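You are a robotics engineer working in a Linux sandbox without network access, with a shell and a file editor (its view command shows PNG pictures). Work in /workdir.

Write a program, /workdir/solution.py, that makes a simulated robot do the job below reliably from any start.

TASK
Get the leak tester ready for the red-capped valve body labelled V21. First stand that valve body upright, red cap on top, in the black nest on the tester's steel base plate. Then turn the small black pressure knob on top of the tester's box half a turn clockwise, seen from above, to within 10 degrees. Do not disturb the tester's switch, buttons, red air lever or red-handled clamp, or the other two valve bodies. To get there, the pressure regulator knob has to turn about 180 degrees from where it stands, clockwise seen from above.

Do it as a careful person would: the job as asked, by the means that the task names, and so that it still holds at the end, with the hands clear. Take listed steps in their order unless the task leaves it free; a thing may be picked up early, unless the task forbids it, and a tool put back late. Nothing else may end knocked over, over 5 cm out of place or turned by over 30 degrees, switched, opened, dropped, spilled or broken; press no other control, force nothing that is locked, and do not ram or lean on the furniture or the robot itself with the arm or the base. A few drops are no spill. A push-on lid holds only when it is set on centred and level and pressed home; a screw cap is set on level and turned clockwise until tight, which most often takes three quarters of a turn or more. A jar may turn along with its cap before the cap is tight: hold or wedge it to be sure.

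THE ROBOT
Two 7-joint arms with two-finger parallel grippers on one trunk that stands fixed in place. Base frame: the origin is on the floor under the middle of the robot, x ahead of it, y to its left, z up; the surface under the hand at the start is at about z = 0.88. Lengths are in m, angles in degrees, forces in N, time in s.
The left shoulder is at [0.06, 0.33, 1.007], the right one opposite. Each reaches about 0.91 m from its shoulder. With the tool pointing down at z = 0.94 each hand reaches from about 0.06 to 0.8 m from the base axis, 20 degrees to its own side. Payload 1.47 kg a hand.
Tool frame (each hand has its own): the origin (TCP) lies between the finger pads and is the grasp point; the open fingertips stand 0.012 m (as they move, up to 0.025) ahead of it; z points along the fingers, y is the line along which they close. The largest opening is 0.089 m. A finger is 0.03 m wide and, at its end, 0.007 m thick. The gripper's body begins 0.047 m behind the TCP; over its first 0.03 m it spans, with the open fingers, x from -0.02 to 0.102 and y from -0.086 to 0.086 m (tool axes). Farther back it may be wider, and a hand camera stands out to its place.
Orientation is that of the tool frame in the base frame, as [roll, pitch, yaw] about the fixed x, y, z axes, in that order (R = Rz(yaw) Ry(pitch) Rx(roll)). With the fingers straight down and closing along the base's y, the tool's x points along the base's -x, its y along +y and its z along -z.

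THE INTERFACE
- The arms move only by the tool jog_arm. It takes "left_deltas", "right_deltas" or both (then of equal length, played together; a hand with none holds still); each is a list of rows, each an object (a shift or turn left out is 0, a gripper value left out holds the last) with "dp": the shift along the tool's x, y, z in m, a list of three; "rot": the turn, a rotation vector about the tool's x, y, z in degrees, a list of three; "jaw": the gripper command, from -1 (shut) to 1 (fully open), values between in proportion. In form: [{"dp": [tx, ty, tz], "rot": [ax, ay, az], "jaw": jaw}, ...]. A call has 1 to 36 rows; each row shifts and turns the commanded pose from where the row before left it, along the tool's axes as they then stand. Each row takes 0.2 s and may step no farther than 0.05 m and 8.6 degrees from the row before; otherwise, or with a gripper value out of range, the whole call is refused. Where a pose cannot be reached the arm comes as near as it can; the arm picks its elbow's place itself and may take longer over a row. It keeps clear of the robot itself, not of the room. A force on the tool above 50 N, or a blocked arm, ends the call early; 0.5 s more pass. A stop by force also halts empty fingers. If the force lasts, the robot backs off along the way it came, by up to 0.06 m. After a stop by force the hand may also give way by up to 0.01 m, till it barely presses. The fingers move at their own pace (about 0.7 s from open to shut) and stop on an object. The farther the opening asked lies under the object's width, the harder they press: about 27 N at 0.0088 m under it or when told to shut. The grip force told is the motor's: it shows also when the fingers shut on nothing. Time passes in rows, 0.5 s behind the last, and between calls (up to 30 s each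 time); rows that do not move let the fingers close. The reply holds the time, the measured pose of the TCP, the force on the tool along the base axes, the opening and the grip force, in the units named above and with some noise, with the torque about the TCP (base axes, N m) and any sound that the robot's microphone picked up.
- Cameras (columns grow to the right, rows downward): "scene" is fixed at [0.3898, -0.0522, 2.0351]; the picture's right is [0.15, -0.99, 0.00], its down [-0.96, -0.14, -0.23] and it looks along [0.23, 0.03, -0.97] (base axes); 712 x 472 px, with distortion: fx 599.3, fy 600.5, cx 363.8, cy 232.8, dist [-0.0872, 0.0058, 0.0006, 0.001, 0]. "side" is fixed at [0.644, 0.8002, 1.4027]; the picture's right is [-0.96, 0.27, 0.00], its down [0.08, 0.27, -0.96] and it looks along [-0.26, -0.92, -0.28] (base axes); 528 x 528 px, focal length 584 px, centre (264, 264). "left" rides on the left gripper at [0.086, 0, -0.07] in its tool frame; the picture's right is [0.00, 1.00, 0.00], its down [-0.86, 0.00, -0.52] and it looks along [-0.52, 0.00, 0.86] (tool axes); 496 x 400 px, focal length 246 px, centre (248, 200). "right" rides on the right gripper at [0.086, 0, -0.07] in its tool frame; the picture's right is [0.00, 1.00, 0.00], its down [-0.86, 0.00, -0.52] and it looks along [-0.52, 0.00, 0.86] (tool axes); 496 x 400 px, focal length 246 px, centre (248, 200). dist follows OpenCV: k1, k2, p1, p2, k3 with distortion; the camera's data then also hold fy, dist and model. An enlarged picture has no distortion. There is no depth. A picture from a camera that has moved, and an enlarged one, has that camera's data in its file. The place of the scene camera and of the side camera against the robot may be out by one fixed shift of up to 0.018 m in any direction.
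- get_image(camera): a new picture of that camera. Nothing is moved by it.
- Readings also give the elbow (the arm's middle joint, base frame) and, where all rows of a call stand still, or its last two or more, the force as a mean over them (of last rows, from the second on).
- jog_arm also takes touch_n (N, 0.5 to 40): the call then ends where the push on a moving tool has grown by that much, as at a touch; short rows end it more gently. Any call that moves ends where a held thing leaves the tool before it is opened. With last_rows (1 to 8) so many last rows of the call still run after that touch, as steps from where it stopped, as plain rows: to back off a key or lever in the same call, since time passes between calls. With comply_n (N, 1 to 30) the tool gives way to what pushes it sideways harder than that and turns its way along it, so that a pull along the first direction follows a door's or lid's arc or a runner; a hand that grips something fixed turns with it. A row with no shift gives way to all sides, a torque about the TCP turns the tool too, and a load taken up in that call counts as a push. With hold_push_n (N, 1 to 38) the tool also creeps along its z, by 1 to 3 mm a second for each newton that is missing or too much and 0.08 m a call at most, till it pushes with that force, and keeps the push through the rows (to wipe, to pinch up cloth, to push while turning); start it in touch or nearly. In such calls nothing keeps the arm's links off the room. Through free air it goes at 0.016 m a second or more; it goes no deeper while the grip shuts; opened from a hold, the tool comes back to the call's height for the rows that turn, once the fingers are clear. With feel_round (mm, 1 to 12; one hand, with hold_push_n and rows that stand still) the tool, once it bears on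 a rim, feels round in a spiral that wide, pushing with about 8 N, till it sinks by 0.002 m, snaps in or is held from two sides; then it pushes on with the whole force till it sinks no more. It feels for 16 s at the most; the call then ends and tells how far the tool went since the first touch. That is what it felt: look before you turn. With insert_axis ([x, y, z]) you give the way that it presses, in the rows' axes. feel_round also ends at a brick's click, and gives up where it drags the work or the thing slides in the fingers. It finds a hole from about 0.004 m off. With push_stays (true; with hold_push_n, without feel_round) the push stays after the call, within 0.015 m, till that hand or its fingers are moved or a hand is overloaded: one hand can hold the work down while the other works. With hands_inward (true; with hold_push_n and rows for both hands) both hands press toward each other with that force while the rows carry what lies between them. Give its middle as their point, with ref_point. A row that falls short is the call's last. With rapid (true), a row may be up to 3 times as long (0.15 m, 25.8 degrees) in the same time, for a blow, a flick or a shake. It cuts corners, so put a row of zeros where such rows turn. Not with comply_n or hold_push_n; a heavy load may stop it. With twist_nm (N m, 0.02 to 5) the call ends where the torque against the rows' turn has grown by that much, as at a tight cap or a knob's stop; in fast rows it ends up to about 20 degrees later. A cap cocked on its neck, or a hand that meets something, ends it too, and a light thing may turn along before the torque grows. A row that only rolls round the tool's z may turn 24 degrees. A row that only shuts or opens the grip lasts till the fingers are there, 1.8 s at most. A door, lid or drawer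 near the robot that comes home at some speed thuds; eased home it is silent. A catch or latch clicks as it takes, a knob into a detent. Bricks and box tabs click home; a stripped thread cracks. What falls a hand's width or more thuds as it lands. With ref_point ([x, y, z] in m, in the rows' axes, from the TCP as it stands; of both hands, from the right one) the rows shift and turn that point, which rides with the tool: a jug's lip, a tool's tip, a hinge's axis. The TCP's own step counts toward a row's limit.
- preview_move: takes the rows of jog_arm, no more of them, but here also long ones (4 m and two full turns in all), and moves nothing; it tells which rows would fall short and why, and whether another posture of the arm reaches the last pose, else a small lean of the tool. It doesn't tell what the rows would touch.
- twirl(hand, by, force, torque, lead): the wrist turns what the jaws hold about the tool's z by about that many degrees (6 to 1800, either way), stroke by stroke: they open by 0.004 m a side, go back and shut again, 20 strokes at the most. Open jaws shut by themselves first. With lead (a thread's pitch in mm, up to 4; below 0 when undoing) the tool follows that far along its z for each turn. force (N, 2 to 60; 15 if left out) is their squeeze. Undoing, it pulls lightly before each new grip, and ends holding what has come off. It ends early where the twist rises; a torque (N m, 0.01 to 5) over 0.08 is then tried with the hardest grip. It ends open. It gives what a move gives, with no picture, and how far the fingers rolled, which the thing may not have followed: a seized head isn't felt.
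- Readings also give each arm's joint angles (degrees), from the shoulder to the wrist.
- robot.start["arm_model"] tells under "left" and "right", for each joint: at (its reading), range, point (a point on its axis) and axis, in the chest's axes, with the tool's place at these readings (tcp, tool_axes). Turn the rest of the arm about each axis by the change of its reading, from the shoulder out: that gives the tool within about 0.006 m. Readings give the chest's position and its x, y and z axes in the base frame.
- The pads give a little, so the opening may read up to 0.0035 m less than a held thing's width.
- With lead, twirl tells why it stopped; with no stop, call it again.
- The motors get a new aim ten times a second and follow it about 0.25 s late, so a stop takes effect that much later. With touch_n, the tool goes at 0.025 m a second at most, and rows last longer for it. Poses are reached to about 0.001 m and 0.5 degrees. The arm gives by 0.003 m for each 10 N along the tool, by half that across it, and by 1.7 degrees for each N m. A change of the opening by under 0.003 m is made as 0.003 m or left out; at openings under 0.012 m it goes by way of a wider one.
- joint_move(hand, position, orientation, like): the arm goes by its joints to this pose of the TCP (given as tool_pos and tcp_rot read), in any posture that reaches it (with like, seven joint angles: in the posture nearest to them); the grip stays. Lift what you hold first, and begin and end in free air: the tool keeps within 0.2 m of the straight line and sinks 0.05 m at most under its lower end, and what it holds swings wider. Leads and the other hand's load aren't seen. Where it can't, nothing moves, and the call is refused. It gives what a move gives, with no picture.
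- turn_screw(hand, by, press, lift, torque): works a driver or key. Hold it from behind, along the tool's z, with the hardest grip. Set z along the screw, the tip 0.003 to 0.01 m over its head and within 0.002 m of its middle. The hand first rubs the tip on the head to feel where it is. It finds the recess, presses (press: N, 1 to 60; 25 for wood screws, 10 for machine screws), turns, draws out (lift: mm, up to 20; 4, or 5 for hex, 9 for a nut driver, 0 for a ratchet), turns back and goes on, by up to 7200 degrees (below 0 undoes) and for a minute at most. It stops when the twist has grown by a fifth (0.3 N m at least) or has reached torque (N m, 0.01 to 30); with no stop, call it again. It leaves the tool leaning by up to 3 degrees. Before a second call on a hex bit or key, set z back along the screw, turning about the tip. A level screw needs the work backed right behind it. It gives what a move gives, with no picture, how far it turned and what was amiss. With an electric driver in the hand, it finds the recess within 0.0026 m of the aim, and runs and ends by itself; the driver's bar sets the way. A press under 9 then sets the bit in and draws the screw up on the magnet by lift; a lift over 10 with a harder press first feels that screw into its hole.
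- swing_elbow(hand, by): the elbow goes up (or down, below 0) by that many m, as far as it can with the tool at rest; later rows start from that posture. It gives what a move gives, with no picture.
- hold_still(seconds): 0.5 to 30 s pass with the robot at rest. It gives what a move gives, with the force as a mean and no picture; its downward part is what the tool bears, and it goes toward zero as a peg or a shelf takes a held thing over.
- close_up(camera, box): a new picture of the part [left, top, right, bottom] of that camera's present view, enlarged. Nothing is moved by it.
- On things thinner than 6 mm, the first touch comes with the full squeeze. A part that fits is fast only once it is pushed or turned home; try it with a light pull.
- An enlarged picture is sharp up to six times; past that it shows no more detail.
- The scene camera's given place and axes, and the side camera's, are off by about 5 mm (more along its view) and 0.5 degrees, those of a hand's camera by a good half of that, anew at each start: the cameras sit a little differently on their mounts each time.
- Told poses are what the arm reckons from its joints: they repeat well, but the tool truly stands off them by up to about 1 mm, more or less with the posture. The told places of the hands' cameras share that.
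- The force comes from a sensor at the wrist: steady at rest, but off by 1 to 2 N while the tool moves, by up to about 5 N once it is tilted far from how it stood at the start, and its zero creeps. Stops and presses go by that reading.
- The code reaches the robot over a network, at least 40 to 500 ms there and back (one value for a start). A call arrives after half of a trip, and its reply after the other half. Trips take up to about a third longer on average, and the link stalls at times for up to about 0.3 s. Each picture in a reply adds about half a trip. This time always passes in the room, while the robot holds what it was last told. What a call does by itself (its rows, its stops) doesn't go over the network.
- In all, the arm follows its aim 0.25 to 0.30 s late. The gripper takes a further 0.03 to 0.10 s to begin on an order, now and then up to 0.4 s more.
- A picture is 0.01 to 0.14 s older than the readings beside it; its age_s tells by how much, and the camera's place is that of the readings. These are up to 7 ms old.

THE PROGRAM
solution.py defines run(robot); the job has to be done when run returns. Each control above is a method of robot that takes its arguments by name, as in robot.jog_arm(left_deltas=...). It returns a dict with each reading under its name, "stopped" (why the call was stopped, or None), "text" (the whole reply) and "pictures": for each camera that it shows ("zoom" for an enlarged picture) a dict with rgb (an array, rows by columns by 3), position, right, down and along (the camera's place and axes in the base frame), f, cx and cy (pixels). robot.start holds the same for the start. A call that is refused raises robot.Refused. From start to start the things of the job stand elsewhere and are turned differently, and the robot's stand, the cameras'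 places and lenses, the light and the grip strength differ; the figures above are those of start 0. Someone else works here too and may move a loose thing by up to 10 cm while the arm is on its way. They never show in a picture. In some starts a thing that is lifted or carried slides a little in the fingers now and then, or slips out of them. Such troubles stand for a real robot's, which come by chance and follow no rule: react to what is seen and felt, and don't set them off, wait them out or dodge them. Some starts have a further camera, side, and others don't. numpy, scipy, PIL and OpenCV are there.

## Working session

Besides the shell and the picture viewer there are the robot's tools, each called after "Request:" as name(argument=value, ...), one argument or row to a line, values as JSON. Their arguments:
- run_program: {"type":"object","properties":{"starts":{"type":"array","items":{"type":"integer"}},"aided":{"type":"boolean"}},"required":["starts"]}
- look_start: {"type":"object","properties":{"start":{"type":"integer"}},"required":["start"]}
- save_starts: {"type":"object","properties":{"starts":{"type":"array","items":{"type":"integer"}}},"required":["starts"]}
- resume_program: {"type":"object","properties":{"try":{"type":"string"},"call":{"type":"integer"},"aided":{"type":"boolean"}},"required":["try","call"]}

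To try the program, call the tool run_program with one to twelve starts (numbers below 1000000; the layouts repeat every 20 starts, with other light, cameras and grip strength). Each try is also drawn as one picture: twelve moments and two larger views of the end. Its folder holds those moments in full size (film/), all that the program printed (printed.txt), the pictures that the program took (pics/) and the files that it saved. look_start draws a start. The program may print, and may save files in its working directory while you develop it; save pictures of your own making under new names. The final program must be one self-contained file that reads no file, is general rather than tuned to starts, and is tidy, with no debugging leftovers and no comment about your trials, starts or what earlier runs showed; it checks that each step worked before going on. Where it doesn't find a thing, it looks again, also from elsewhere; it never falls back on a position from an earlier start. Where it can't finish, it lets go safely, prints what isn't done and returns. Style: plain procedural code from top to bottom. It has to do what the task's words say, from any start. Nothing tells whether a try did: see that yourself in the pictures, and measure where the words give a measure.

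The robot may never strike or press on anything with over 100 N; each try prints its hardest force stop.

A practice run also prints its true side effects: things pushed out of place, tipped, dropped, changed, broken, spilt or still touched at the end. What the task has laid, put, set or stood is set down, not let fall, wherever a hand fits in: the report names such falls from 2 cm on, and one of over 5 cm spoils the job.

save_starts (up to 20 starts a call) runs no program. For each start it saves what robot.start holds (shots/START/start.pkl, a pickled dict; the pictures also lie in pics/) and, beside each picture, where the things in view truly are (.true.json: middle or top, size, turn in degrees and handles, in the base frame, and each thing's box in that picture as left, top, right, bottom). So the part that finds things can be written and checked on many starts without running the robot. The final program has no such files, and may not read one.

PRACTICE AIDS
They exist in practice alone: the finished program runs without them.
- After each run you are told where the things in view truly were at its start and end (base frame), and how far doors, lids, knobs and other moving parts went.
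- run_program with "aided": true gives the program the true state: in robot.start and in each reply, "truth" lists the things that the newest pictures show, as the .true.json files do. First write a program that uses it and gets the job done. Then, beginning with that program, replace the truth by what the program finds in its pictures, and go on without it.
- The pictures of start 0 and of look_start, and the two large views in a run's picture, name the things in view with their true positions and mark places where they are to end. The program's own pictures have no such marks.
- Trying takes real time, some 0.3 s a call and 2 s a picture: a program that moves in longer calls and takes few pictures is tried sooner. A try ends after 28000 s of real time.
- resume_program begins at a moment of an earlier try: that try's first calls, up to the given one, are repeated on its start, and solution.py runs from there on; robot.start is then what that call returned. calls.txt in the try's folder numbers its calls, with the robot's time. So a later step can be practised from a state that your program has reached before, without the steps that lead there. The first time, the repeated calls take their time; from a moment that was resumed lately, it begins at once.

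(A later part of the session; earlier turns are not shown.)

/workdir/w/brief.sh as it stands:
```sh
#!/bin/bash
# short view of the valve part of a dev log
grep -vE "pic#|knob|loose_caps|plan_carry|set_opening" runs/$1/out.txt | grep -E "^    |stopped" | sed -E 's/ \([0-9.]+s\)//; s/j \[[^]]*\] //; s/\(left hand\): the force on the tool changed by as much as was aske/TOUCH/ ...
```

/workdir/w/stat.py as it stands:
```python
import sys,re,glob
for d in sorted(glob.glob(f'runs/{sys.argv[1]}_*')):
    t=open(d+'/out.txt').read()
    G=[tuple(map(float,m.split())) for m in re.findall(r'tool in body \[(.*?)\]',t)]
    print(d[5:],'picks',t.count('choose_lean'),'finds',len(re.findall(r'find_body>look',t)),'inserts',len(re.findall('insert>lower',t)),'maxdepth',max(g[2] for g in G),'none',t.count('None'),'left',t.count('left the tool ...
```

Request:
run_program(
  starts=[101,103,104,105,106,108,109,111,115,117,118,119],
)

```text
start 101: the program ran to its end; ended at 160 s after 94 calls; force stops 0; side effects: none; picture: runs/012_start101/film.png
truly, at the start (base frame, m): dispensing valve body middle [0.379, 0.145, 0.916], turned -86.0 degrees; leak tester nest top [0.619, -0.005, 0.904], turned -90.0 degrees; pressure regulator knob middle [0.698, -0.152, 1.094], turned to 0.0 degrees (shut 0.0, open 270.0); dispensing valve body middle [0.474, 0.14, 0.916], turned -97.0 degrees; dispensing valve body middle [0.569, 0.15, 0.916], turned -87.0 degrees; dust cap middle [0.38, 0.145, 0.948], turned -86.0 degrees; dust cap middle [0.475, 0.14, 0.948], turned -97.0 degrees
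truly, at the end (base frame, m): dispensing valve body middle [0.619, -0.005, 0.94], turned -90.0 degrees; leak tester nest top [0.619, -0.005, 0.904], turned -90.0 degrees; pressure regulator knob middle [0.698, -0.152, 1.094], turned to 178.5 degrees (shut 0.0, open 270.0); dispensing valve body middle [0.474, 0.14, 0.916], turned -97.0 degrees; dispensing valve body middle [0.569, 0.15, 0.916], turned -87.0 degrees; dust cap middle [0.475, 0.14, 0.948], turned -97.0 degrees; dust cap middle [0.57, 0.15, 0.948], turned -87.0 degrees; press ram middle [0.63, -0.455, 1.043], slid to 0.0 (shut 0.0, open 0.026); press lever middle [0.688, -0.51, 1.164], turned to -0.0 degrees (shut 0.0, open 105.0); dust cap middle [0.62, -0.005, 0.973], turned -90.0 degrees; clamp pad middle [0.676, -0.005, 1.075], slid to -0.0 (shut 0.0, open 0.003); hex key middle [0.495, -0.02, 0.881], turned -85.0 degrees; bronze bush middle [0.495, -0.38, 0.912], slid to 0.0 (shut 0.0, open 0.01); cross screwdriver middle [0.505, -0.22, 0.895], turned 86.0 degrees; vent button middle [0.645, -0.279, 0.932], slid to -0.0 (shut 0.0, open 0.003); stem guide block middle [0.495, -0.38, 0.895], turned -82.0 degrees
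truly, parts that move: pressure regulator knob turns from 0 (shut) to 270 (open) degrees: 0 at the start, 0 to 178.6 on the way, 178.5 at the end; clamp pad slides from 0 (shut) to 3 (open) mm: -0 at the start, -0 to -0 on the way, -0 at the end; clamp bar turns from -3 (shut) to 90 (open) degrees: 82 at the start, 82 to 82 on the way, 82 at the end; toggle clamp turns from 0 (shut) to 95 (open) degrees: 95 at the start, 95 to 95 on the way, 95 at the end; tester power switch turns from -25 (shut) to 25 (open) degrees: -25 at the start, -25 to -25 on the way, -25 at the end; test button slides from 0 (shut) to 3 (open) mm: -0 at the start, -0 to -0 on the way, -0 at the end; vent button slides from 0 (shut) to 3 (open) mm: -0 at the start, -0 to -0 on the way, -0 at the end; press ram slides from 0 (shut) to 26 (open) mm: 0 at the start, 0 to 0 on the way, 0 at the end
Done: V21 stands in the nest, and the knob is turned 179 degrees clockwise.

start 103: the program ran to its end; ended at 140 s after 100 calls; force stops 0; side effects: none; picture: runs/012_start103/film.png
truly, at the start (base frame, m): dispensing valve body middle [0.534, 0.195, 0.916], turned -86.0 degrees; leak tester nest top [0.619, 0.045, 0.904], turned -90.0 degrees; pressure regulator knob middle [0.698, -0.102, 1.094], turned to 0.0 degrees (shut 0.0, open 270.0); dispensing valve body middle [0.629, 0.19, 0.916], turned -97.0 degrees; dispensing valve body middle [0.724, 0.2, 0.916], turned -87.0 degrees
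truly, at the end (base frame, m): dispensing valve body middle [0.619, 0.045, 0.94], turned -90.0 degrees; leak tester nest top [0.619, 0.045, 0.904], turned -90.0 degrees; pressure regulator knob middle [0.698, -0.102, 1.094], turned to 179.1 degrees (shut 0.0, open 270.0); dispensing valve body middle [0.629, 0.19, 0.916], turned -97.0 degrees; dispensing valve body middle [0.724, 0.2, 0.916], turned -87.0 degrees; press ram middle [0.63, -0.405, 1.043], slid to 0.0 (shut 0.0, open 0.026); press lever middle [0.688, -0.46, 1.164], turned to -0.0 degrees (shut 0.0, open 105.0); bronze bush middle [0.495, -0.33, 0.912], slid to 0.0 (shut 0.0, open 0.01); dust cap middle [0.63, 0.19, 0.948], turned -97.0 degrees; dust cap middle [0.619, 0.045, 0.973], turned -90.0 degrees; clamp pad middle [0.676, 0.045, 1.075], slid to -0.0 (shut 0.0, open 0.003); hex key middle [0.495, 0.03, 0.881], turned -85.0 degrees; stem guide block middle [0.495, -0.33, 0.895], turned -82.0 degrees; bronze bush middle [0.49, -0.415, 0.912], slid to 0.0 (shut 0.0, open 0.01); cross screwdriver middle [0.505, -0.17, 0.895], turned 86.0 degrees; vent button middle [0.645, -0.229, 0.932], slid to -0.0 (shut 0.0, open 0.003)
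truly, parts that move: pressure regulator knob turns from 0 (shut) to 270 (open) degrees: 0 at the start, 0 to 179.1 on the way, 179.1 at the end; clamp pad slides from 0 (shut) to 3 (open) mm: -0 at the start, -0 to -0 on the way, -0 at the end; clamp bar turns from -3 (shut) to 90 (open) degrees: 82 at the start, 82 to 82 on the way, 82 at the end; toggle clamp turns from 0 (shut) to 95 (open) degrees: 95 at the start, 95 to 95 on the way, 95 at the end; tester power switch turns from -25 (shut) to 25 (open) degrees: -25 at the start, -25 to -25 on the way, -25 at the end; test button slides from 0 (shut) to 3 (open) mm: -0 at the start, -0 to -0 on the way, -0 at the end; vent button slides from 0 (shut) to 3 (open) mm: -0 at the start, -0 to -0 on the way, -0 at the end; press ram slides from 0 (shut) to 26 (open) mm: 0 at the start, 0 to 0 on the way, 0 at the end
Done: V21 stands in the nest, and the knob is turned 179 degrees clockwise.

start 104: the program ran to its end; ended at 165 s after 91 calls; force stops 0; side effects: none; picture: runs/012_start104/film.png
truly, at the start (base frame, m): dispensing valve body middle [0.554, 0.044, 0.916], turned -86.0 degrees; leak tester nest top [0.669, -0.055, 0.904], turned -90.0 degrees; pressure regulator knob middle [0.748, -0.202, 1.094], turned to 0.0 degrees (shut 0.0, open 270.0); dispensing valve body middle [0.649, 0.039, 0.916], turned -97.0 degrees; dispensing valve body middle [0.744, 0.049, 0.916], turned -87.0 degrees; dust cap middle [0.555, 0.044, 0.948], turned -86.0 degrees
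truly, at the end (base frame, m): dispensing valve body middle [0.669, -0.055, 0.94], turned -90.0 degrees; leak tester nest top [0.669, -0.055, 0.904], turned -90.0 degrees; pressure regulator knob middle [0.748, -0.202, 1.094], turned to 182.6 degrees (shut 0.0, open 270.0); dispensing valve body middle [0.649, 0.039, 0.916], turned -97.0 degrees; dispensing valve body middle [0.744, 0.049, 0.916], turned -87.0 degrees; dust cap middle [0.65, 0.039, 0.948], turned -97.0 degrees; cross screwdriver middle [0.555, -0.27, 0.895], turned 86.0 degrees; blue rag middle [0.379, -0.293, 0.881], its own corners [[0.241, -0.176, 0.881], [0.257, -0.414, 0.881], [0.5, -0.402, 0.881], [0.485, -0.164, 0.882]], 100% lying open; hex key middle [0.545, -0.07, 0.881], turned -85.0 degrees; bronze bush middle [0.545, -0.43, 0.912], slid to 0.0 (shut 0.0, open 0.01); press ram middle [0.68, -0.505, 1.043], slid to 0.0 (shut 0.0, open 0.026); clamp pad middle [0.726, -0.055, 1.075], slid to -0.0 (shut 0.0, open 0.003); dust cap middle [0.67, -0.055, 0.973], turned -90.0 degrees; stem guide block middle [0.545, -0.43, 0.895], turned -82.0 degrees; test button middle [0.695, -0.265, 0.932], slid to -0.0 (shut 0.0, open 0.003); vent button middle [0.695, -0.329, 0.932], slid to -0.0 (shut 0.0, open 0.003)
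truly, parts that move: pressure regulator knob turns from 0 (shut) to 270 (open) degrees: 0 at the start, 0 to 182.6 on the way, 182.6 at the end; clamp pad slides from 0 (shut) to 3 (open) mm: -0 at the start, -0 to -0 on the way, -0 at the end; clamp bar turns from -3 (shut) to 90 (open) degrees: 82 at the start, 82 to 82 on the way, 82 at the end; tester power switch turns from -25 (shut) to 25 (open) degrees: -25 at the start, -25 to -25 on the way, -25 at the end; toggle clamp turns from 0 (shut) to 95 (open) degrees: 95 at the start, 95 to 95 on the way, 95 at the end; test button slides from 0 (shut) to 3 (open) mm: -0 at the start, -0 to -0 on the way, -0 at the end; vent button slides from 0 (shut) to 3 (open) mm: -0 at the start, -0 to -0 on the way, -0 at the end; bronze bush slides from 0 (shut) to 10 (open) mm: 0 at the start, 0 to 0 on the way, 0 at the end
Done: V21 stands in the nest, and the knob is turned 181 degrees clockwise.

start 105: the program ran to its end; ended at 197 s after 117 calls; force stops 0; side effects: none; picture: runs/012_start105/film.png
truly, at the start (base frame, m): dispensing valve body middle [0.341, 0.095, 0.916], turned -86.0 degrees; leak tester nest top [0.619, -0.055, 0.904], turned -90.0 degrees; pressure regulator knob middle [0.698, -0.202, 1.094], turned to 0.0 degrees (shut 0.0, open 270.0); dispensing valve body middle [0.436, 0.09, 0.916], turned -97.0 degrees; dispensing valve body middle [0.531, 0.1, 0.916], turned -87.0 degrees; dust cap middle [0.342, 0.095, 0.948], turned -86.0 degrees; dust cap middle [0.437, 0.09, 0.948], turned -97.0 degrees; dust cap middle [0.532, 0.1, 0.948], turned -87.0 degrees
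truly, at the end (base frame, m): dispensing valve body middle [0.62, -0.055, 0.94], turned -90.0 degrees; leak tester nest top [0.619, -0.055, 0.904], turned -90.0 degrees; pressure regulator knob middle [0.698, -0.202, 1.094], turned to 181.6 degrees (shut 0.0, open 270.0); dispensing valve body middle [0.436, 0.09, 0.916], turned -97.0 degrees; dispensing valve body middle [0.531, 0.1, 0.916], turned -87.0 degrees; dust cap middle [0.437, 0.09, 0.948], turned -97.0 degrees; dust cap middle [0.532, 0.1, 0.948], turned -87.0 degrees; dust cap middle [0.62, -0.055, 0.973], turned -90.0 degrees; clamp pad middle [0.676, -0.055, 1.075], slid to -0.0 (shut 0.0, open 0.003); hex key middle [0.495, -0.07, 0.881], turned -85.0 degrees; press ram middle [0.63, -0.505, 1.043], slid to 0.0 (shut 0.0, open 0.026); cross screwdriver middle [0.505, -0.27, 0.895], turned 86.0 degrees; test button middle [0.645, -0.265, 0.932], slid to -0.0 (shut 0.0, open 0.003); bronze bush middle [0.495, -0.43, 0.912], slid to 0.0 (shut 0.0, open 0.01); vent button middle [0.645, -0.329, 0.932], slid to -0.0 (shut 0.0, open 0.003); tester power switch middle [0.638, -0.188, 0.928], turned to -25.0 degrees (shut -25.0, open 25.0)
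truly, parts that move: pressure regulator knob turns from 0 (shut) to 270 (open) degrees: 0 at the start, 0 to 181.6 on the way, 181.6 at the end; clamp pad slides from 0 (shut) to 3 (open) mm: -0 at the start, -0 to -0 on the way, -0 at the end; clamp bar turns from -3 (shut) to 90 (open) degrees: 82 at the start, 82 to 82 on the way, 82 at the end; toggle clamp turns from 0 (shut) to 95 (open) degrees: 95 at the start, 95 to 95 on the way, 95 at the end; tester power switch turns from -25 (shut) to 25 (open) degrees: -25 at the start, -25 to -25 on the way, -25 at the end; test button slides from 0 (shut) to 3 (open) mm: -0 at the start, -0 to -0 on the way, -0 at the end; vent button slides from 0 (shut) to 3 (open) mm: -0 at the start, -0 to -0 on the way, -0 at the end; press ram slides from 0 (shut) to 26 (open) mm: 0 at the start, 0 to 0 on the way, 0 at the end
Done: V21 stands in the nest, and the knob is turned 181 degrees clockwise.

start 106: the program ran to its end; ended at 145 s after 94 calls; force stops 0; side effects: none; picture: runs/012_start106/film.png
truly, at the start (base frame, m): dispensing valve body middle [0.578, 0.145, 0.916], turned -86.0 degrees; leak tester nest top [0.619, -0.005, 0.904], turned -90.0 degrees; pressure regulator knob middle [0.698, -0.152, 1.094], turned to 0.0 degrees (shut 0.0, open 270.0); dispensing valve body middle [0.673, 0.14, 0.916], turned -97.0 degrees; dispensing valve body middle [0.768, 0.15, 0.916], turned -87.0 degrees
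truly, at the end (base frame, m): dispensing valve body middle [0.62, -0.005, 0.94], turned -90.0 degrees; leak tester nest top [0.619, -0.005, 0.904], turned -90.0 degrees; pressure regulator knob middle [0.698, -0.152, 1.094], turned to 178.4 degrees (shut 0.0, open 270.0); dispensing valve body middle [0.673, 0.14, 0.916], turned -97.0 degrees; dispensing valve body middle [0.768, 0.15, 0.916], turned -87.0 degrees; press ram middle [0.63, -0.455, 1.043], slid to 0.0 (shut 0.0, open 0.026); press lever middle [0.688, -0.51, 1.164], turned to -0.0 degrees (shut 0.0, open 105.0); dust cap middle [0.621, -0.005, 0.973], turned -90.0 degrees; clamp pad middle [0.676, -0.005, 1.075], slid to -0.0 (shut 0.0, open 0.003); bronze bush middle [0.495, -0.38, 0.912], slid to 0.0 (shut 0.0, open 0.01); hex key middle [0.495, -0.02, 0.881], turned -85.0 degrees; cross screwdriver middle [0.505, -0.22, 0.895], turned 86.0 degrees; vent button middle [0.645, -0.279, 0.932], slid to -0.0 (shut 0.0, open 0.003); stem guide block middle [0.495, -0.38, 0.895], turned -82.0 degrees; test button middle [0.645, -0.215, 0.932], slid to -0.0 (shut 0.0, open 0.003); clamp bar middle [0.694, -0.005, 1.038], turned to 82.0 degrees (shut -3.0, open 90.0)
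truly, parts that move: pressure regulator knob turns from 0 (shut) to 270 (open) degrees: 0 at the start, 0 to 178.4 on the way, 178.4 at the end; clamp pad slides from 0 (shut) to 3 (open) mm: -0 at the start, -0 to -0 on the way, -0 at the end; clamp bar turns from -3 (shut) to 90 (open) degrees: 82 at the start, 82 to 82 on the way, 82 at the end; toggle clamp turns from 0 (shut) to 95 (open) degrees: 95 at the start, 95 to 95 on the way, 95 at the end; tester power switch turns from -25 (shut) to 25 (open) degrees: -25 at the start, -25 to -25 on the way, -25 at the end; test button slides from 0 (shut) to 3 (open) mm: -0 at the start, -0 to -0 on the way, -0 at the end; vent button slides from 0 (shut) to 3 (open) mm: -0 at the start, -0 to -0 on the way, -0 at the end; press ram slides from 0 (shut) to 26 (open) mm: 0 at the start, 0 to 0 on the way, 0 at the end
Done: V21 stands in the nest, and the knob is turned 178 degrees clockwise.

start 108: the program ran to its end; ended at 162 s after 106 calls; force stops 0; side effects: none; picture: runs/012_start108/film.png
truly, at the start (base frame, m): dispensing valve body middle [0.441, 0.145, 0.916], turned -86.0 degrees; leak tester nest top [0.619, -0.005, 0.904], turned -90.0 degrees; pressure regulator knob middle [0.698, -0.152, 1.094], turned to 0.0 degrees (shut 0.0, open 270.0); dispensing valve body middle [0.536, 0.14, 0.916], turned -97.0 degrees; dispensing valve body middle [0.631, 0.15, 0.916], turned -87.0 degrees; dust cap middle [0.442, 0.145, 0.948], turned -86.0 degrees; dust cap middle [0.537, 0.14, 0.948], turned -97.0 degrees
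truly, at the end (base frame, m): dispensing valve body middle [0.619, -0.005, 0.94], turned -90.0 degrees; leak tester nest top [0.619, -0.005, 0.904], turned -90.0 degrees; pressure regulator knob middle [0.698, -0.152, 1.094], turned to 178.2 degrees (shut 0.0, open 270.0); dispensing valve body middle [0.536, 0.14, 0.916], turned -97.0 degrees; dispensing valve body middle [0.631, 0.15, 0.916], turned -87.0 degrees; dust cap middle [0.537, 0.14, 0.948], turned -97.0 degrees; press ram middle [0.63, -0.455, 1.043], slid to 0.0 (shut 0.0, open 0.026); press lever middle [0.688, -0.51, 1.164], turned to -0.0 degrees (shut 0.0, open 105.0); dust cap middle [0.62, -0.005, 0.973], turned -90.0 degrees; dust cap middle [0.632, 0.15, 0.948], turned -87.0 degrees; clamp pad middle [0.676, -0.005, 1.075], slid to -0.0 (shut 0.0, open 0.003); hex key middle [0.495, -0.02, 0.881], turned -85.0 degrees; bronze bush middle [0.495, -0.38, 0.912], slid to 0.0 (shut 0.0, open 0.01); cross screwdriver middle [0.505, -0.22, 0.895], turned 86.0 degrees; vent button middle [0.645, -0.279, 0.932], slid to -0.0 (shut 0.0, open 0.003); stem guide block middle [0.495, -0.38, 0.895], turned -82.0 degrees
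truly, parts that move: pressure regulator knob turns from 0 (shut) to 270 (open) degrees: 0 at the start, 0 to 178.2 on the way, 178.2 at the end; clamp pad slides from 0 (shut) to 3 (open) mm: -0 at the start, -0 to -0 on the way, -0 at the end; clamp bar turns from -3 (shut) to 90 (open) degrees: 82 at the start, 82 to 82 on the way, 82 at the end; toggle clamp turns from 0 (shut) to 95 (open) degrees: 95 at the start, 95 to 95 on the way, 95 at the end; tester power switch turns from -25 (shut) to 25 (open) degrees: -25 at the start, -25 to -25 on the way, -25 at the end; test button slides from 0 (shut) to 3 (open) mm: -0 at the start, -0 to -0 on the way, -0 at the end; vent button slides from 0 (shut) to 3 (open) mm: -0 at the start, -0 to -0 on the way, -0 at the end; press ram slides from 0 (shut) to 26 (open) mm: 0 at the start, 0 to 0 on the way, 0 at the end
Done: V21 stands in the nest, and the knob is turned 179 degrees clockwise.

start 109: the program ran to its end; ended at 144 s after 94 calls; force stops 0; side effects: none; picture: runs/012_start109/film.png
truly, at the start (base frame, m): dispensing valve body middle [0.576, 0.145, 0.916], turned -86.0 degrees; leak tester nest top [0.619, -0.005, 0.904], turned -90.0 degrees; pressure regulator knob middle [0.698, -0.152, 1.094], turned to 0.0 degrees (shut 0.0, open 270.0); dispensing valve body middle [0.671, 0.14, 0.916], turned -97.0 degrees; dispensing valve body middle [0.766, 0.15, 0.916], turned -87.0 degrees
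truly, at the end (base frame, m): dispensing valve body middle [0.62, -0.006, 0.94], turned -90.0 degrees; leak tester nest top [0.619, -0.005, 0.904], turned -90.0 degrees; pressure regulator knob middle [0.698, -0.152, 1.094], turned to 179.6 degrees (shut 0.0, open 270.0); dispensing valve body middle [0.671, 0.14, 0.916], turned -97.0 degrees; dispensing valve body middle [0.766, 0.15, 0.916], turned -87.0 degrees; press ram middle [0.63, -0.455, 1.043], slid to 0.0 (shut 0.0, open 0.026); press lever middle [0.688, -0.51, 1.164], turned to -0.0 degrees (shut 0.0, open 105.0); dust cap middle [0.62, -0.006, 0.973], turned -90.0 degrees; clamp pad middle [0.676, -0.005, 1.075], slid to -0.0 (shut 0.0, open 0.003); bronze bush middle [0.495, -0.38, 0.912], slid to 0.0 (shut 0.0, open 0.01); hex key middle [0.495, -0.02, 0.881], turned -85.0 degrees; cross screwdriver middle [0.505, -0.22, 0.895], turned 86.0 degrees; vent button middle [0.645, -0.279, 0.932], slid to -0.0 (shut 0.0, open 0.003); stem guide block middle [0.495, -0.38, 0.895], turned -82.0 degrees; test button middle [0.645, -0.215, 0.932], slid to -0.0 (shut 0.0, open 0.003); clamp bar middle [0.694, -0.005, 1.038], turned to 82.0 degrees (shut -3.0, open 90.0)
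truly, parts that move: pressure regulator knob turns from 0 (shut) to 270 (open) degrees: 0 at the start, 0 to 179.6 on the way, 179.6 at the end; clamp pad slides from 0 (shut) to 3 (open) mm: -0 at the start, -0 to -0 on the way, -0 at the end; clamp bar turns from -3 (shut) to 90 (open) degrees: 82 at the start, 82 to 82 on the way, 82 at the end; toggle clamp turns from 0 (shut) to 95 (open) degrees: 95 at the start, 95 to 95 on the way, 95 at the end; tester power switch turns from -25 (shut) to 25 (open) degrees: -25 at the start, -25 to -25 on the way, -25 at the end; test button slides from 0 (shut) to 3 (open) mm: -0 at the start, -0 to -0 on the way, -0 at the end; vent button slides from 0 (shut) to 3 (open) mm: -0 at the start, -0 to -0 on the way, -0 at the end; press ram slides from 0 (shut) to 26 (open) mm: 0 at the start, 0 to 0 on the way, 0 at the end
Done: V21 stands in the nest, and the knob is turned 179 degrees clockwise.

start 111: the program ran to its end; ended at 175 s after 106 calls; force stops 0; side effects: none; picture: runs/012_start111/film.png
truly, at the start (base frame, m): dispensing valve body middle [0.381, 0.145, 0.916], turned -86.0 degrees; leak tester nest top [0.619, -0.005, 0.904], turned -90.0 degrees; pressure regulator knob middle [0.698, -0.152, 1.094], turned to 0.0 degrees (shut 0.0, open 270.0); dispensing valve body middle [0.476, 0.14, 0.916], turned -97.0 degrees; dispensing valve body middle [0.571, 0.15, 0.916], turned -87.0 degrees; dust cap middle [0.382, 0.145, 0.948], turned -86.0 degrees; dust cap middle [0.477, 0.14, 0.948], turned -97.0 degrees
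truly, at the end (base frame, m): dispensing valve body middle [0.619, -0.005, 0.94], turned -90.0 degrees; leak tester nest top [0.619, -0.005, 0.904], turned -90.0 degrees; pressure regulator knob middle [0.698, -0.152, 1.094], turned to 179.7 degrees (shut 0.0, open 270.0); dispensing valve body middle [0.476, 0.14, 0.916], turned -97.0 degrees; dispensing valve body middle [0.571, 0.15, 0.916], turned -87.0 degrees; dust cap middle [0.477, 0.14, 0.948], turned -97.0 degrees; dust cap middle [0.572, 0.15, 0.948], turned -87.0 degrees; press ram middle [0.63, -0.455, 1.043], slid to 0.0 (shut 0.0, open 0.026); press lever middle [0.688, -0.51, 1.164], turned to -0.0 degrees (shut 0.0, open 105.0); dust cap middle [0.619, -0.005, 0.973], turned -90.0 degrees; clamp pad middle [0.676, -0.005, 1.075], slid to -0.0 (shut 0.0, open 0.003); bronze bush middle [0.495, -0.38, 0.912], slid to 0.0 (shut 0.0, open 0.01); hex key middle [0.495, -0.02, 0.881], turned -85.0 degrees; cross screwdriver middle [0.505, -0.22, 0.895], turned 86.0 degrees; vent button middle [0.645, -0.279, 0.932], slid to -0.0 (shut 0.0, open 0.003); stem guide block middle [0.495, -0.38, 0.895], turned -82.0 degrees
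truly, parts that move: pressure regulator knob turns from 0 (shut) to 270 (open) degrees: 0 at the start, 0 to 179.7 on the way, 179.7 at the end; clamp pad slides from 0 (shut) to 3 (open) mm: -0 at the start, -0 to -0 on the way, -0 at the end; clamp bar turns from -3 (shut) to 90 (open) degrees: 82 at the start, 82 to 82 on the way, 82 at the end; toggle clamp turns from 0 (shut) to 95 (open) degrees: 95 at the start, 95 to 95 on the way, 95 at the end; tester power switch turns from -25 (shut) to 25 (open) degrees: -25 at the start, -25 to -25 on the way, -25 at the end; test button slides from 0 (shut) to 3 (open) mm: -0 at the start, -0 to -0 on the way, -0 at the end; vent button slides from 0 (shut) to 3 (open) mm: -0 at the start, -0 to -0 on the way, -0 at the end; press ram slides from 0 (shut) to 26 (open) mm: 0 at the start, 0 to 0 on the way, 0 at the end
Done: V21 stands in the nest, and the knob is turned 179 degrees clockwise.

start 115: the program ran to its end; ended at 159 s after 94 calls; force stops 0; side effects: none; picture: runs/012_start115/film.png
truly, at the start (base frame, m): dispensing valve body middle [0.36, 0.145, 0.916], turned -86.0 degrees; leak tester nest top [0.619, -0.005, 0.904], turned -90.0 degrees; pressure regulator knob middle [0.698, -0.152, 1.094], turned to 0.0 degrees (shut 0.0, open 270.0); dispensing valve body middle [0.455, 0.14, 0.916], turned -97.0 degrees; dispensing valve body middle [0.55, 0.15, 0.916], turned -87.0 degrees; dust cap middle [0.361, 0.145, 0.948], turned -86.0 degrees; dust cap middle [0.456, 0.14, 0.948], turned -97.0 degrees
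truly, at the end (base frame, m): dispensing valve body middle [0.62, -0.006, 0.94], turned -90.0 degrees; leak tester nest top [0.619, -0.005, 0.904], turned -90.0 degrees; pressure regulator knob middle [0.698, -0.152, 1.094], turned to 180.2 degrees (shut 0.0, open 270.0); dispensing valve body middle [0.455, 0.14, 0.916], turned -97.0 degrees; dispensing valve body middle [0.55, 0.15, 0.916], turned -87.0 degrees; dust cap middle [0.456, 0.14, 0.948], turned -97.0 degrees; dust cap middle [0.551, 0.15, 0.948], turned -87.0 degrees; press ram middle [0.63, -0.455, 1.043], slid to 0.0 (shut 0.0, open 0.026); press lever middle [0.688, -0.51, 1.164], turned to -0.0 degrees (shut 0.0, open 105.0); dust cap middle [0.621, -0.006, 0.973], turned -90.0 degrees; clamp pad middle [0.676, -0.005, 1.075], slid to -0.0 (shut 0.0, open 0.003); bronze bush middle [0.495, -0.38, 0.912], slid to 0.0 (shut 0.0, open 0.01); hex key middle [0.495, -0.02, 0.881], turned -85.0 degrees; cross screwdriver middle [0.505, -0.22, 0.895], turned 86.0 degrees; vent button middle [0.645, -0.279, 0.932], slid to -0.0 (shut 0.0, open 0.003); stem guide block middle [0.495, -0.38, 0.895], turned -82.0 degrees
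truly, parts that move: pressure regulator knob turns from 0 (shut) to 270 (open) degrees: 0 at the start, 0 to 180.2 on the way, 180.2 at the end; clamp pad slides from 0 (shut) to 3 (open) mm: -0 at the start, -0 to -0 on the way, -0 at the end; clamp bar turns from -3 (shut) to 90 (open) degrees: 82 at the start, 82 to 82 on the way, 82 at the end; toggle clamp turns from 0 (shut) to 95 (open) degrees: 95 at the start, 95 to 95 on the way, 95 at the end; tester power switch turns from -25 (shut) to 25 (open) degrees: -25 at the start, -25 to -25 on the way, -25 at the end; test button slides from 0 (shut) to 3 (open) mm: -0 at the start, -0 to -0 on the way, -0 at the end; vent button slides from 0 (shut) to 3 (open) mm: -0 at the start, -0 to -0 on the way, -0 at the end; press ram slides from 0 (shut) to 26 (open) mm: 0 at the start, 0 to 0 on the way, 0 at the end
Done: V21 stands in the nest, and the knob is turned 180 degrees clockwise.

start 117: the program ran to its end; ended at 154 s after 91 calls; force stops 0; side effects: none; picture: runs/012_start117/film.png
truly, at the start (base frame, m): dispensing valve body middle [0.521, 0.195, 0.916], turned -86.0 degrees; leak tester nest top [0.669, 0.045, 0.904], turned -90.0 degrees; pressure regulator knob middle [0.748, -0.102, 1.094], turned to 0.0 degrees (shut 0.0, open 270.0); dispensing valve body middle [0.616, 0.19, 0.916], turned -97.0 degrees; dispensing valve body middle [0.711, 0.2, 0.916], turned -87.0 degrees; dust cap middle [0.522, 0.195, 0.948], turned -86.0 degrees
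truly, at the end (base frame, m): dispensing valve body middle [0.67, 0.044, 0.94], turned -90.0 degrees; leak tester nest top [0.669, 0.045, 0.904], turned -90.0 degrees; pressure regulator knob middle [0.748, -0.102, 1.094], turned to 177.5 degrees (shut 0.0, open 270.0); dispensing valve body middle [0.616, 0.19, 0.916], turned -97.0 degrees; dispensing valve body middle [0.711, 0.2, 0.916], turned -87.0 degrees; press ram middle [0.68, -0.405, 1.043], slid to 0.0 (shut 0.0, open 0.026); dust cap middle [0.617, 0.19, 0.948], turned -97.0 degrees; press lever middle [0.738, -0.46, 1.164], turned to -0.0 degrees (shut 0.0, open 105.0); bronze bush middle [0.545, -0.33, 0.912], slid to 0.0 (shut 0.0, open 0.01); stem guide block middle [0.545, -0.33, 0.895], turned -82.0 degrees; bronze bush middle [0.54, -0.415, 0.912], slid to 0.0 (shut 0.0, open 0.01); hex key middle [0.545, 0.03, 0.881], turned -85.0 degrees; cross screwdriver middle [0.555, -0.17, 0.895], turned 86.0 degrees; blue rag middle [0.379, -0.193, 0.881], its own corners [[0.241, -0.076, 0.881], [0.257, -0.314, 0.881], [0.5, -0.302, 0.881], [0.485, -0.064, 0.882]], 100% lying open; ink pad middle [0.435, -0.395, 0.886], turned -88.0 degrees; dust cap middle [0.67, 0.044, 0.973], turned -90.0 degrees
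truly, parts that move: pressure regulator knob turns from 0 (shut) to 270 (open) degrees: 0 at the start, 0 to 177.5 on the way, 177.5 at the end; clamp pad slides from 0 (shut) to 3 (open) mm: -0 at the start, -0 to -0 on the way, -0 at the end; clamp bar turns from -3 (shut) to 90 (open) degrees: 82 at the start, 82 to 82 on the way, 82 at the end; toggle clamp turns from 0 (shut) to 95 (open) degrees: 95 at the start, 95 to 95 on the way, 95 at the end; tester power switch turns from -25 (shut) to 25 (open) degrees: -25 at the start, -25 to -25 on the way, -25 at the end; test button slides from 0 (shut) to 3 (open) mm: -0 at the start, -0 to -0 on the way, -0 at the end; vent button slides from 0 (shut) to 3 (open) mm: -0 at the start, -0 to -0 on the way, -0 at the end; press ram slides from 0 (shut) to 26 (open) mm: 0 at the start, 0 to 0 on the way, 0 at the end
Done: V21 stands in the nest, and the knob is turned 178 degrees clockwise.

start 118: the program ran to its end; ended at 144 s after 100 calls; force stops 0; side effects: none; picture: runs/012_start118/film.png
truly, at the start (base frame, m): dispensing valve body middle [0.481, 0.195, 0.916], turned -86.0 degrees; leak tester nest top [0.669, 0.045, 0.904], turned -90.0 degrees; pressure regulator knob middle [0.748, -0.102, 1.094], turned to 0.0 degrees (shut 0.0, open 270.0); dispensing valve body middle [0.576, 0.19, 0.916], turned -97.0 degrees; dispensing valve body middle [0.671, 0.2, 0.916], turned -87.0 degrees; dust cap middle [0.482, 0.195, 0.948], turned -86.0 degrees
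truly, at the end (base frame, m): dispensing valve body middle [0.67, 0.044, 0.94], turned -90.0 degrees; leak tester nest top [0.669, 0.045, 0.904], turned -90.0 degrees; pressure regulator knob middle [0.748, -0.102, 1.094], turned to 179.3 degrees (shut 0.0, open 270.0); dispensing valve body middle [0.576, 0.19, 0.916], turned -97.0 degrees; dispensing valve body middle [0.671, 0.2, 0.916], turned -87.0 degrees; dust cap middle [0.577, 0.19, 0.948], turned -97.0 degrees; press ram middle [0.68, -0.405, 1.043], slid to 0.0 (shut 0.0, open 0.026); bronze bush middle [0.545, -0.33, 0.912], slid to 0.0 (shut 0.0, open 0.01); press lever middle [0.738, -0.46, 1.164], turned to -0.0 degrees (shut 0.0, open 105.0); stem guide block middle [0.545, -0.33, 0.895], turned -82.0 degrees; bronze bush middle [0.54, -0.415, 0.912], slid to 0.0 (shut 0.0, open 0.01); hex key middle [0.545, 0.03, 0.881], turned -85.0 degrees; cross screwdriver middle [0.555, -0.17, 0.895], turned 86.0 degrees; blue rag middle [0.379, -0.193, 0.881], its own corners [[0.241, -0.076, 0.881], [0.257, -0.314, 0.881], [0.5, -0.302, 0.881], [0.485, -0.065, 0.882]], 100% lying open; ink pad middle [0.435, -0.395, 0.886], turned -88.0 degrees; dust cap middle [0.672, 0.2, 0.948], turned -87.0 degrees
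truly, parts that move: pressure regulator knob turns from 0 (shut) to 270 (open) degrees: 0 at the start, 0 to 179.3 on the way, 179.3 at the end; clamp pad slides from 0 (shut) to 3 (open) mm: -0 at the start, -0 to -0 on the way, -0 at the end; clamp bar turns from -3 (shut) to 90 (open) degrees: 82 at the start, 82 to 82 on the way, 82 at the end; toggle clamp turns from 0 (shut) to 95 (open) degrees: 95 at the start, 95 to 95 on the way, 95 at the end; tester power switch turns from -25 (shut) to 25 (open) degrees: -25 at the start, -25 to -25 on the way, -25 at the end; test button slides from 0 (shut) to 3 (open) mm: -0 at the start, -0 to -0 on the way, -0 at the end; vent button slides from 0 (shut) to 3 (open) mm: -0 at the start, -0 to -0 on the way, -0 at the end; press ram slides from 0 (shut) to 26 (open) mm: 0 at the start, 0 to 0 on the way, 0 at the end
Done: V21 stands in the nest, and the knob is turned 179 degrees clockwise.

start 119: the program ran to its end; ended at 171 s after 94 calls; force stops 0; side effects: none; picture: runs/012_start119/film.png
truly, at the start (base frame, m): dispensing valve body middle [0.549, 0.195, 0.916], turned -86.0 degrees; leak tester nest top [0.619, 0.045, 0.904], turned -90.0 degrees; pressure regulator knob middle [0.698, -0.102, 1.094], turned to 0.0 degrees (shut 0.0, open 270.0); dispensing valve body middle [0.644, 0.19, 0.916], turned -97.0 degrees; dispensing valve body middle [0.739, 0.2, 0.916], turned -87.0 degrees
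truly, at the end (base frame, m): dispensing valve body middle [0.62, 0.045, 0.94], turned -90.0 degrees; leak tester nest top [0.619, 0.045, 0.904], turned -90.0 degrees; pressure regulator knob middle [0.698, -0.102, 1.094], turned to 177.6 degrees (shut 0.0, open 270.0); dispensing valve body middle [0.644, 0.19, 0.916], turned -97.0 degrees; dispensing valve body middle [0.739, 0.2, 0.916], turned -87.0 degrees; press ram middle [0.63, -0.405, 1.043], slid to 0.0 (shut 0.0, open 0.026); press lever middle [0.688, -0.46, 1.164], turned to -0.0 degrees (shut 0.0, open 105.0); bronze bush middle [0.495, -0.33, 0.912], slid to 0.0 (shut 0.0, open 0.01); dust cap middle [0.621, 0.045, 0.973], turned -90.0 degrees; clamp pad middle [0.676, 0.045, 1.075], slid to -0.0 (shut 0.0, open 0.003); hex key middle [0.495, 0.03, 0.881], turned -85.0 degrees; stem guide block middle [0.495, -0.33, 0.895], turned -82.0 degrees; dust cap middle [0.645, 0.19, 0.948], turned -97.0 degrees; bronze bush middle [0.49, -0.415, 0.912], slid to 0.0 (shut 0.0, open 0.01); cross screwdriver middle [0.505, -0.17, 0.895], turned 86.0 degrees; vent button middle [0.645, -0.229, 0.932], slid to -0.0 (shut 0.0, open 0.003)
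truly, parts that move: pressure regulator knob turns from 0 (shut) to 270 (open) degrees: 0 at the start, 0 to 177.6 on the way, 177.6 at the end; clamp pad slides from 0 (shut) to 3 (open) mm: -0 at the start, -0 to -0 on the way, -0 at the end; clamp bar turns from -3 (shut) to 90 (open) degrees: 82 at the start, 82 to 82 on the way, 82 at the end; toggle clamp turns from 0 (shut) to 95 (open) degrees: 95 at the start, 95 to 95 on the way, 95 at the end; tester power switch turns from -25 (shut) to 25 (open) degrees: -25 at the start, -25 to -25 on the way, -25 at the end; test button slides from 0 (shut) to 3 (open) mm: -0 at the start, -0 to -0 on the way, -0 at the end; vent button slides from 0 (shut) to 3 (open) mm: -0 at the start, -0 to -0 on the way, -0 at the end; press ram slides from 0 (shut) to 26 (open) mm: 0 at the start, 0 to 0 on the way, 0 at the end
Done: V21 stands in the nest, and the knob is turned 178 degrees clockwise.
```

```bash
cd /workdir; python3 w/stat.py 012 | cut -c1-120; for s in 105 108 111 103; do echo == $s; bash w/brief.sh 012_start$s | grep -vE "finger_outline|calibrate|nest" | cut -c1-160; done
```

```text
012_start101 picks 1 finds 1 inserts 1 maxdepth 48.6 none 0 left 0 cal ['1.00', '1.00'] nest ['1.00'] knob [] []
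012_start103 picks 1 finds 1 inserts 2 maxdepth 51.0 none 0 left 0 cal ['0.97', '1.00'] nest ['0.98'] knob [] []
012_start104 picks 1 finds 1 inserts 1 maxdepth 44.8 none 0 left 0 cal ['1.00', '1.00'] nest ['0.97'] knob [] []
012_start105 picks 3 finds 2 inserts 1 maxdepth 59.9 none 0 left 0 cal ['0.97', '0.94'] nest ['0.88'] knob [] []
012_start106 picks 1 finds 1 inserts 1 maxdepth 45.2 none 0 left 0 cal ['1.00', '0.97'] nest ['0.98'] knob [] []
012_start108 picks 1 finds 1 inserts 3 maxdepth 51.9 none 0 left 0 cal ['1.00', '1.00'] nest ['0.98'] knob [] []
012_start109 picks 1 finds 1 inserts 1 maxdepth 45.5 none 0 left 0 cal ['0.94', '1.00'] nest ['0.98'] knob [] []
012_start111 picks 1 finds 1 inserts 3 maxdepth 52.8 none 0 left 0 cal ['0.97', '1.00'] nest ['0.91'] knob [] []
012_start115 picks 1 finds 1 inserts 1 maxdepth 43.8 none 0 left 0 cal ['1.00', '1.00'] nest ['1.00'] knob [] []
012_start117 picks 1 finds 1 inserts 1 maxdepth 44.9 none 0 left 0 cal ['0.94', '1.00'] nest ['1.00'] knob [] []
012_start118 picks 1 finds 1 inserts 2 maxdepth 47.8 none 0 left 0 cal ['1.00', '0.97'] nest ['1.00'] knob [] []
012_start119 picks 1 finds 1 inserts 1 maxdepth 49.7 none 0 left 0 cal ['0.97', '1.00'] nest ['0.97'] knob [] []
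== 105
body_under_cap [342.8, 95.2, 879.9] ypr[4.3, -0.1, 0.2] 1 
choose_lean 20.0
[342.7, 94.1, 880.2] ypr[3.7, -0.2, -0.0]  G [ 0.5 -0.  43.1] lean 20.0 rel [-277.9  150.   -23.7]
[343.4, 41.1, 879.9] ypr[3.3, -0.0, 0.1]  G [-0.2  0.1 59.9] lean 20.1 rel [-277.1   96.3  -24. ]
choose_lean 20.0
body_under_cap [343.5, 41.1, 879.7] ypr[3.3, -0.0, 0.3] 1 
choose_lean 20.0
[342.9, 41.0, 880.3] ypr[3.5, -0.0, 0.1]  G [ 1.   0.3 42.7] lean 19.7 rel [-277.6   96.4  -23.6]
[457.1, -26.1, 895.7] ypr[0.7, -0.0, -0.2]  G [ 1.1  0.6 42.7] lean 19.9 rel [-163.4   29.2   -8.2]
[582.6, -54.5, 928.1] ypr[0.9, -0.0, -0.1]  G [ 1.1  0.  42.8] lean 19.9 rel [-37.9   0.6  24.1]
[620.8, -55.0, 928.1] ypr[0.4, 0.1, -0.2]  G [ 1.  -0.1 42.8] lean 19.9 rel [ 0.2  0.3 24.1]
[621.1, -56.0, 917.7] ypr[-0.0, -0.1, 0.2]  G [ 1.   0.2 42.8] lean 19.9 rel [ 0.6 -0.4 13.7]
91.1 insert>lower_till_touch>jog l [0.6214, -0.0554, 0.9474] [179.7, 20.0, -179.8] F [0.0, -0.1, -1.8] gap 0.0378 stopped in row 11 TOUCHd; the  
[620.7, -55.9, 904.4] ypr[-0.3, -0.2, -0.0]  G [ 0.9  0.3 43. ] lean 19.7 rel [ 0.2 -0.1  0.4]
track_body [620.9, -55.4, 904.2] ypr[0.4, 0.0, 0.2] 
== 108
body_under_cap [442.1, 144.5, 879.9] ypr[4.4, 0.1, 0.2] 1 
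choose_lean 20.0
[442.2, 144.7, 880.4] ypr[4.1, -0.1, -0.0]  G [ 1.4  0.2 43.1] lean 19.7 rel [-177.7  150.5  -23.7]
[494.9, 27.9, 887.4] ypr[1.2, -1.4, -0.4]  G [-0.4 -0.  51.8] lean 18.4 rel [-125.2   33.6  -16.7]
[601.0, -5.4, 928.7] ypr[0.4, -0.1, 0.1]  G [-0.7  0.  51.5] lean 18.3 rel [-19.    0.3  24.6]
[620.1, -5.5, 928.6] ypr[0.5, -0.1, 0.3]  G [-0.3  0.3 51.4] lean 18.3 rel [ 0.1 -0.1 24.4]
[620.7, -5.4, 917.6] ypr[0.3, -0.0, 0.3]  G [-0.4 -0.1 51.4] lean 18.3 rel [ 0.6  0.1 13.5]
50.5 insert>lower_till_touch>jog l [0.6198, -0.006, 0.963] [179.9, 18.3, -179.8] F [0.4, -0.3, -2.1] gap 0.038 stopped in row 7 TOUCHd; the c 
[620.3, -5.3, 911.2] ypr[0.9, -0.0, 0.4]  G [-0.5 -0.2 51.8] lean 18.3 rel [ 0.2 -0.   7.1]
[619.5, -5.6, 917.9] ypr[-0.0, 0.3, 0.0]  G [-0.3 -0.3 51.3] lean 18.3 rel [-0.5 -0.  13.8]
57.3 insert>lower_till_touch>jog l [0.6197, -0.0058, 0.9626] [-179.9, 17.9, 179.8] F [0.7, -0.5, -2.0] gap 0.038 stopped in row 7 TOUCHd; the c 
[619.6, -5.9, 911.1] ypr[-0.3, 0.1, -0.3]  G [-0.4  0.  51.9] lean 18.5 rel [-0.4 -0.1  7. ]
[621.7, -5.6, 917.6] ypr[0.2, -0.1, 0.0]  G [-0.5  0.  51.9] lean 18.4 rel [ 1.7 -0.2 13.4]
65.2 insert>lower_till_touch>jog l [0.6206, -0.0056, 0.9536] [179.9, 18.0, -179.7] F [0.1, 0.2, -1.9] gap 0.038 stopped in row 12 TOUCHd; the  
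[620.9, -6.5, 902.2] ypr[-0.6, 0.3, -0.5]  G [-0.7  0.  51.5] lean 18.3 rel [ 0.9  0.1 -1.9]
track_body [619.6, -5.4, 904.7] ypr[0.1, 0.1, 0.4] 
== 111
body_under_cap [382.7, 145.4, 880.0] ypr[4.6, -0.0, 0.3] 1 
choose_lean 20.0
[382.3, 145.1, 880.3] ypr[4.8, 0.0, 0.2]  G [ 0.9 -0.3 43. ] lean 20.2 rel [-237.7  150.8  -24. ]
[383.6, 13.1, 895.5] ypr[1.5, 0.9, -0.3]  G [ 0.1 -0.1 44.1] lean 21.0 rel [-236.7   18.7   -8.8]
[509.0, -4.8, 901.8] ypr[1.1, -2.7, -0.2]  G [-1.2 -0.5 52.5] lean 18.8 rel [-111.5    0.5   -2.9]
[621.0, -4.9, 928.1] ypr[1.0, 0.1, -0.1]  G [-1.  -0.3 52.5] lean 18.7 rel [ 0.4 -0.1 23.8]
[621.0, -4.3, 918.1] ypr[0.8, -0.1, 0.3]  G [-1.4 -0.3 52.6] lean 18.7 rel [ 0.4  0.4 13.8]
57.2 insert>lower_till_touch>jog l [0.6193, -0.0057, 0.9637] [179.9, 18.7, -179.9] F [0.3, 0.2, -1.9] gap 0.0381 stopped in row 8 TOUCHd; the c 
[620.3, -5.6, 911.0] ypr[0.0, 0.4, -0.2]  G [-1.3 -0.3 52.7] lean 19.1 rel [-0.3 -0.3  6.7]
[620.3, -4.5, 917.6] ypr[0.7, -0.0, 0.1]  G [-1.1 -0.2 52.8] lean 18.8 rel [-0.3  0.3 13.3]
64.4 insert>lower_till_touch>jog l [0.6199, -0.0051, 0.9635] [179.9, 18.7, -179.9] F [-0.2, 0.0, -2.1] gap 0.0381 stopped in row 6 TOUCHd; the c 
[621.0, -4.5, 911.0] ypr[0.6, -0.0, 0.1]  G [-1.  -0.4 52.6] lean 18.7 rel [0.4 0.3 6.7]
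[620.8, -5.3, 917.7] ypr[0.5, 0.0, 0.1]  G [-1.2 -0.  52.7] lean 18.8 rel [ 0.2 -0.5 13.4]
73.0 insert>lower_till_touch>jog l [0.6201, -0.005, 0.9544] [-180.0, 18.6, -179.9] F [0.2, -0.1, -1.6] gap 0.0381 stopped in row 12 TOUCHd; the  
[621.5, -4.6, 901.8] ypr[0.3, 0.3, 0.3]  G [-1.5 -0.3 52.7] lean 19.0 rel [ 0.9  0.1 -2.5]
track_body [620.1, -4.7, 904.6] ypr[0.5, -0.0, 0.3] 
== 103
body_under_cap [536.3, 194.5, 880.5] ypr[4.4, -0.3, 0.1] 1 
choose_lean 20.0
[535.6, 194.9, 880.6] ypr[4.6, -0.5, 0.0]  G [ 1.4  0.1 44. ] lean 19.5 rel [-84.5 150.6 -23.9]
[507.9, 101.8, 889.4] ypr[1.1, -0.5, -0.2]  G [-0.4 -0.3 51. ] lean 18.8 rel [-112.5   57.4  -15.1]
[582.0, 44.6, 928.6] ypr[0.4, 0.1, -0.3]  G [-0.4 -0.4 50.7] lean 18.9 rel [-38.5   0.3  24.1]
[620.5, 44.7, 928.0] ypr[0.3, 0.0, -0.2]  G [-0.6 -0.4 50.9] lean 18.8 rel [-0.   0.2 23.4]
[621.3, 44.7, 918.1] ypr[0.6, 0.1, -0.1]  G [-0.8 -0.4 50.6] lean 18.9 rel [ 0.8  0.  13.6]
45.9 insert>lower_till_touch>jog l [0.6198, 0.0435, 0.9626] [-180.0, 18.7, -179.9] F [0.7, -0.1, -1.9] gap 0.038 stopped in row 7 TOUCHd; the c 
[620.3, 44.0, 911.6] ypr[0.3, 0.2, -0.2]  G [-0.8 -0.4 51. ] lean 18.9 rel [-0.3 -0.5  7.1]
[620.5, 45.2, 917.6] ypr[0.6, -0.2, 0.1]  G [-0.8 -0.2 50.8] lean 18.8 rel [-0.1  0.6 13.1]
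52.6 insert>lower_till_touch>jog l [0.6205, 0.0439, 0.9536] [179.9, 18.9, -179.9] F [0.6, -0.3, -1.9] gap 0.038 stopped in row 12 TOUCHd; the  
[621.3, 44.9, 903.0] ypr[1.2, -0.3, 0.5]  G [-0.7 -0.2 50.7] lean 18.8 rel [ 0.8 -0.3 -1.6]
track_body [620.1, 44.2, 905.0] ypr[0.3, -0.4, -0.0] 
```

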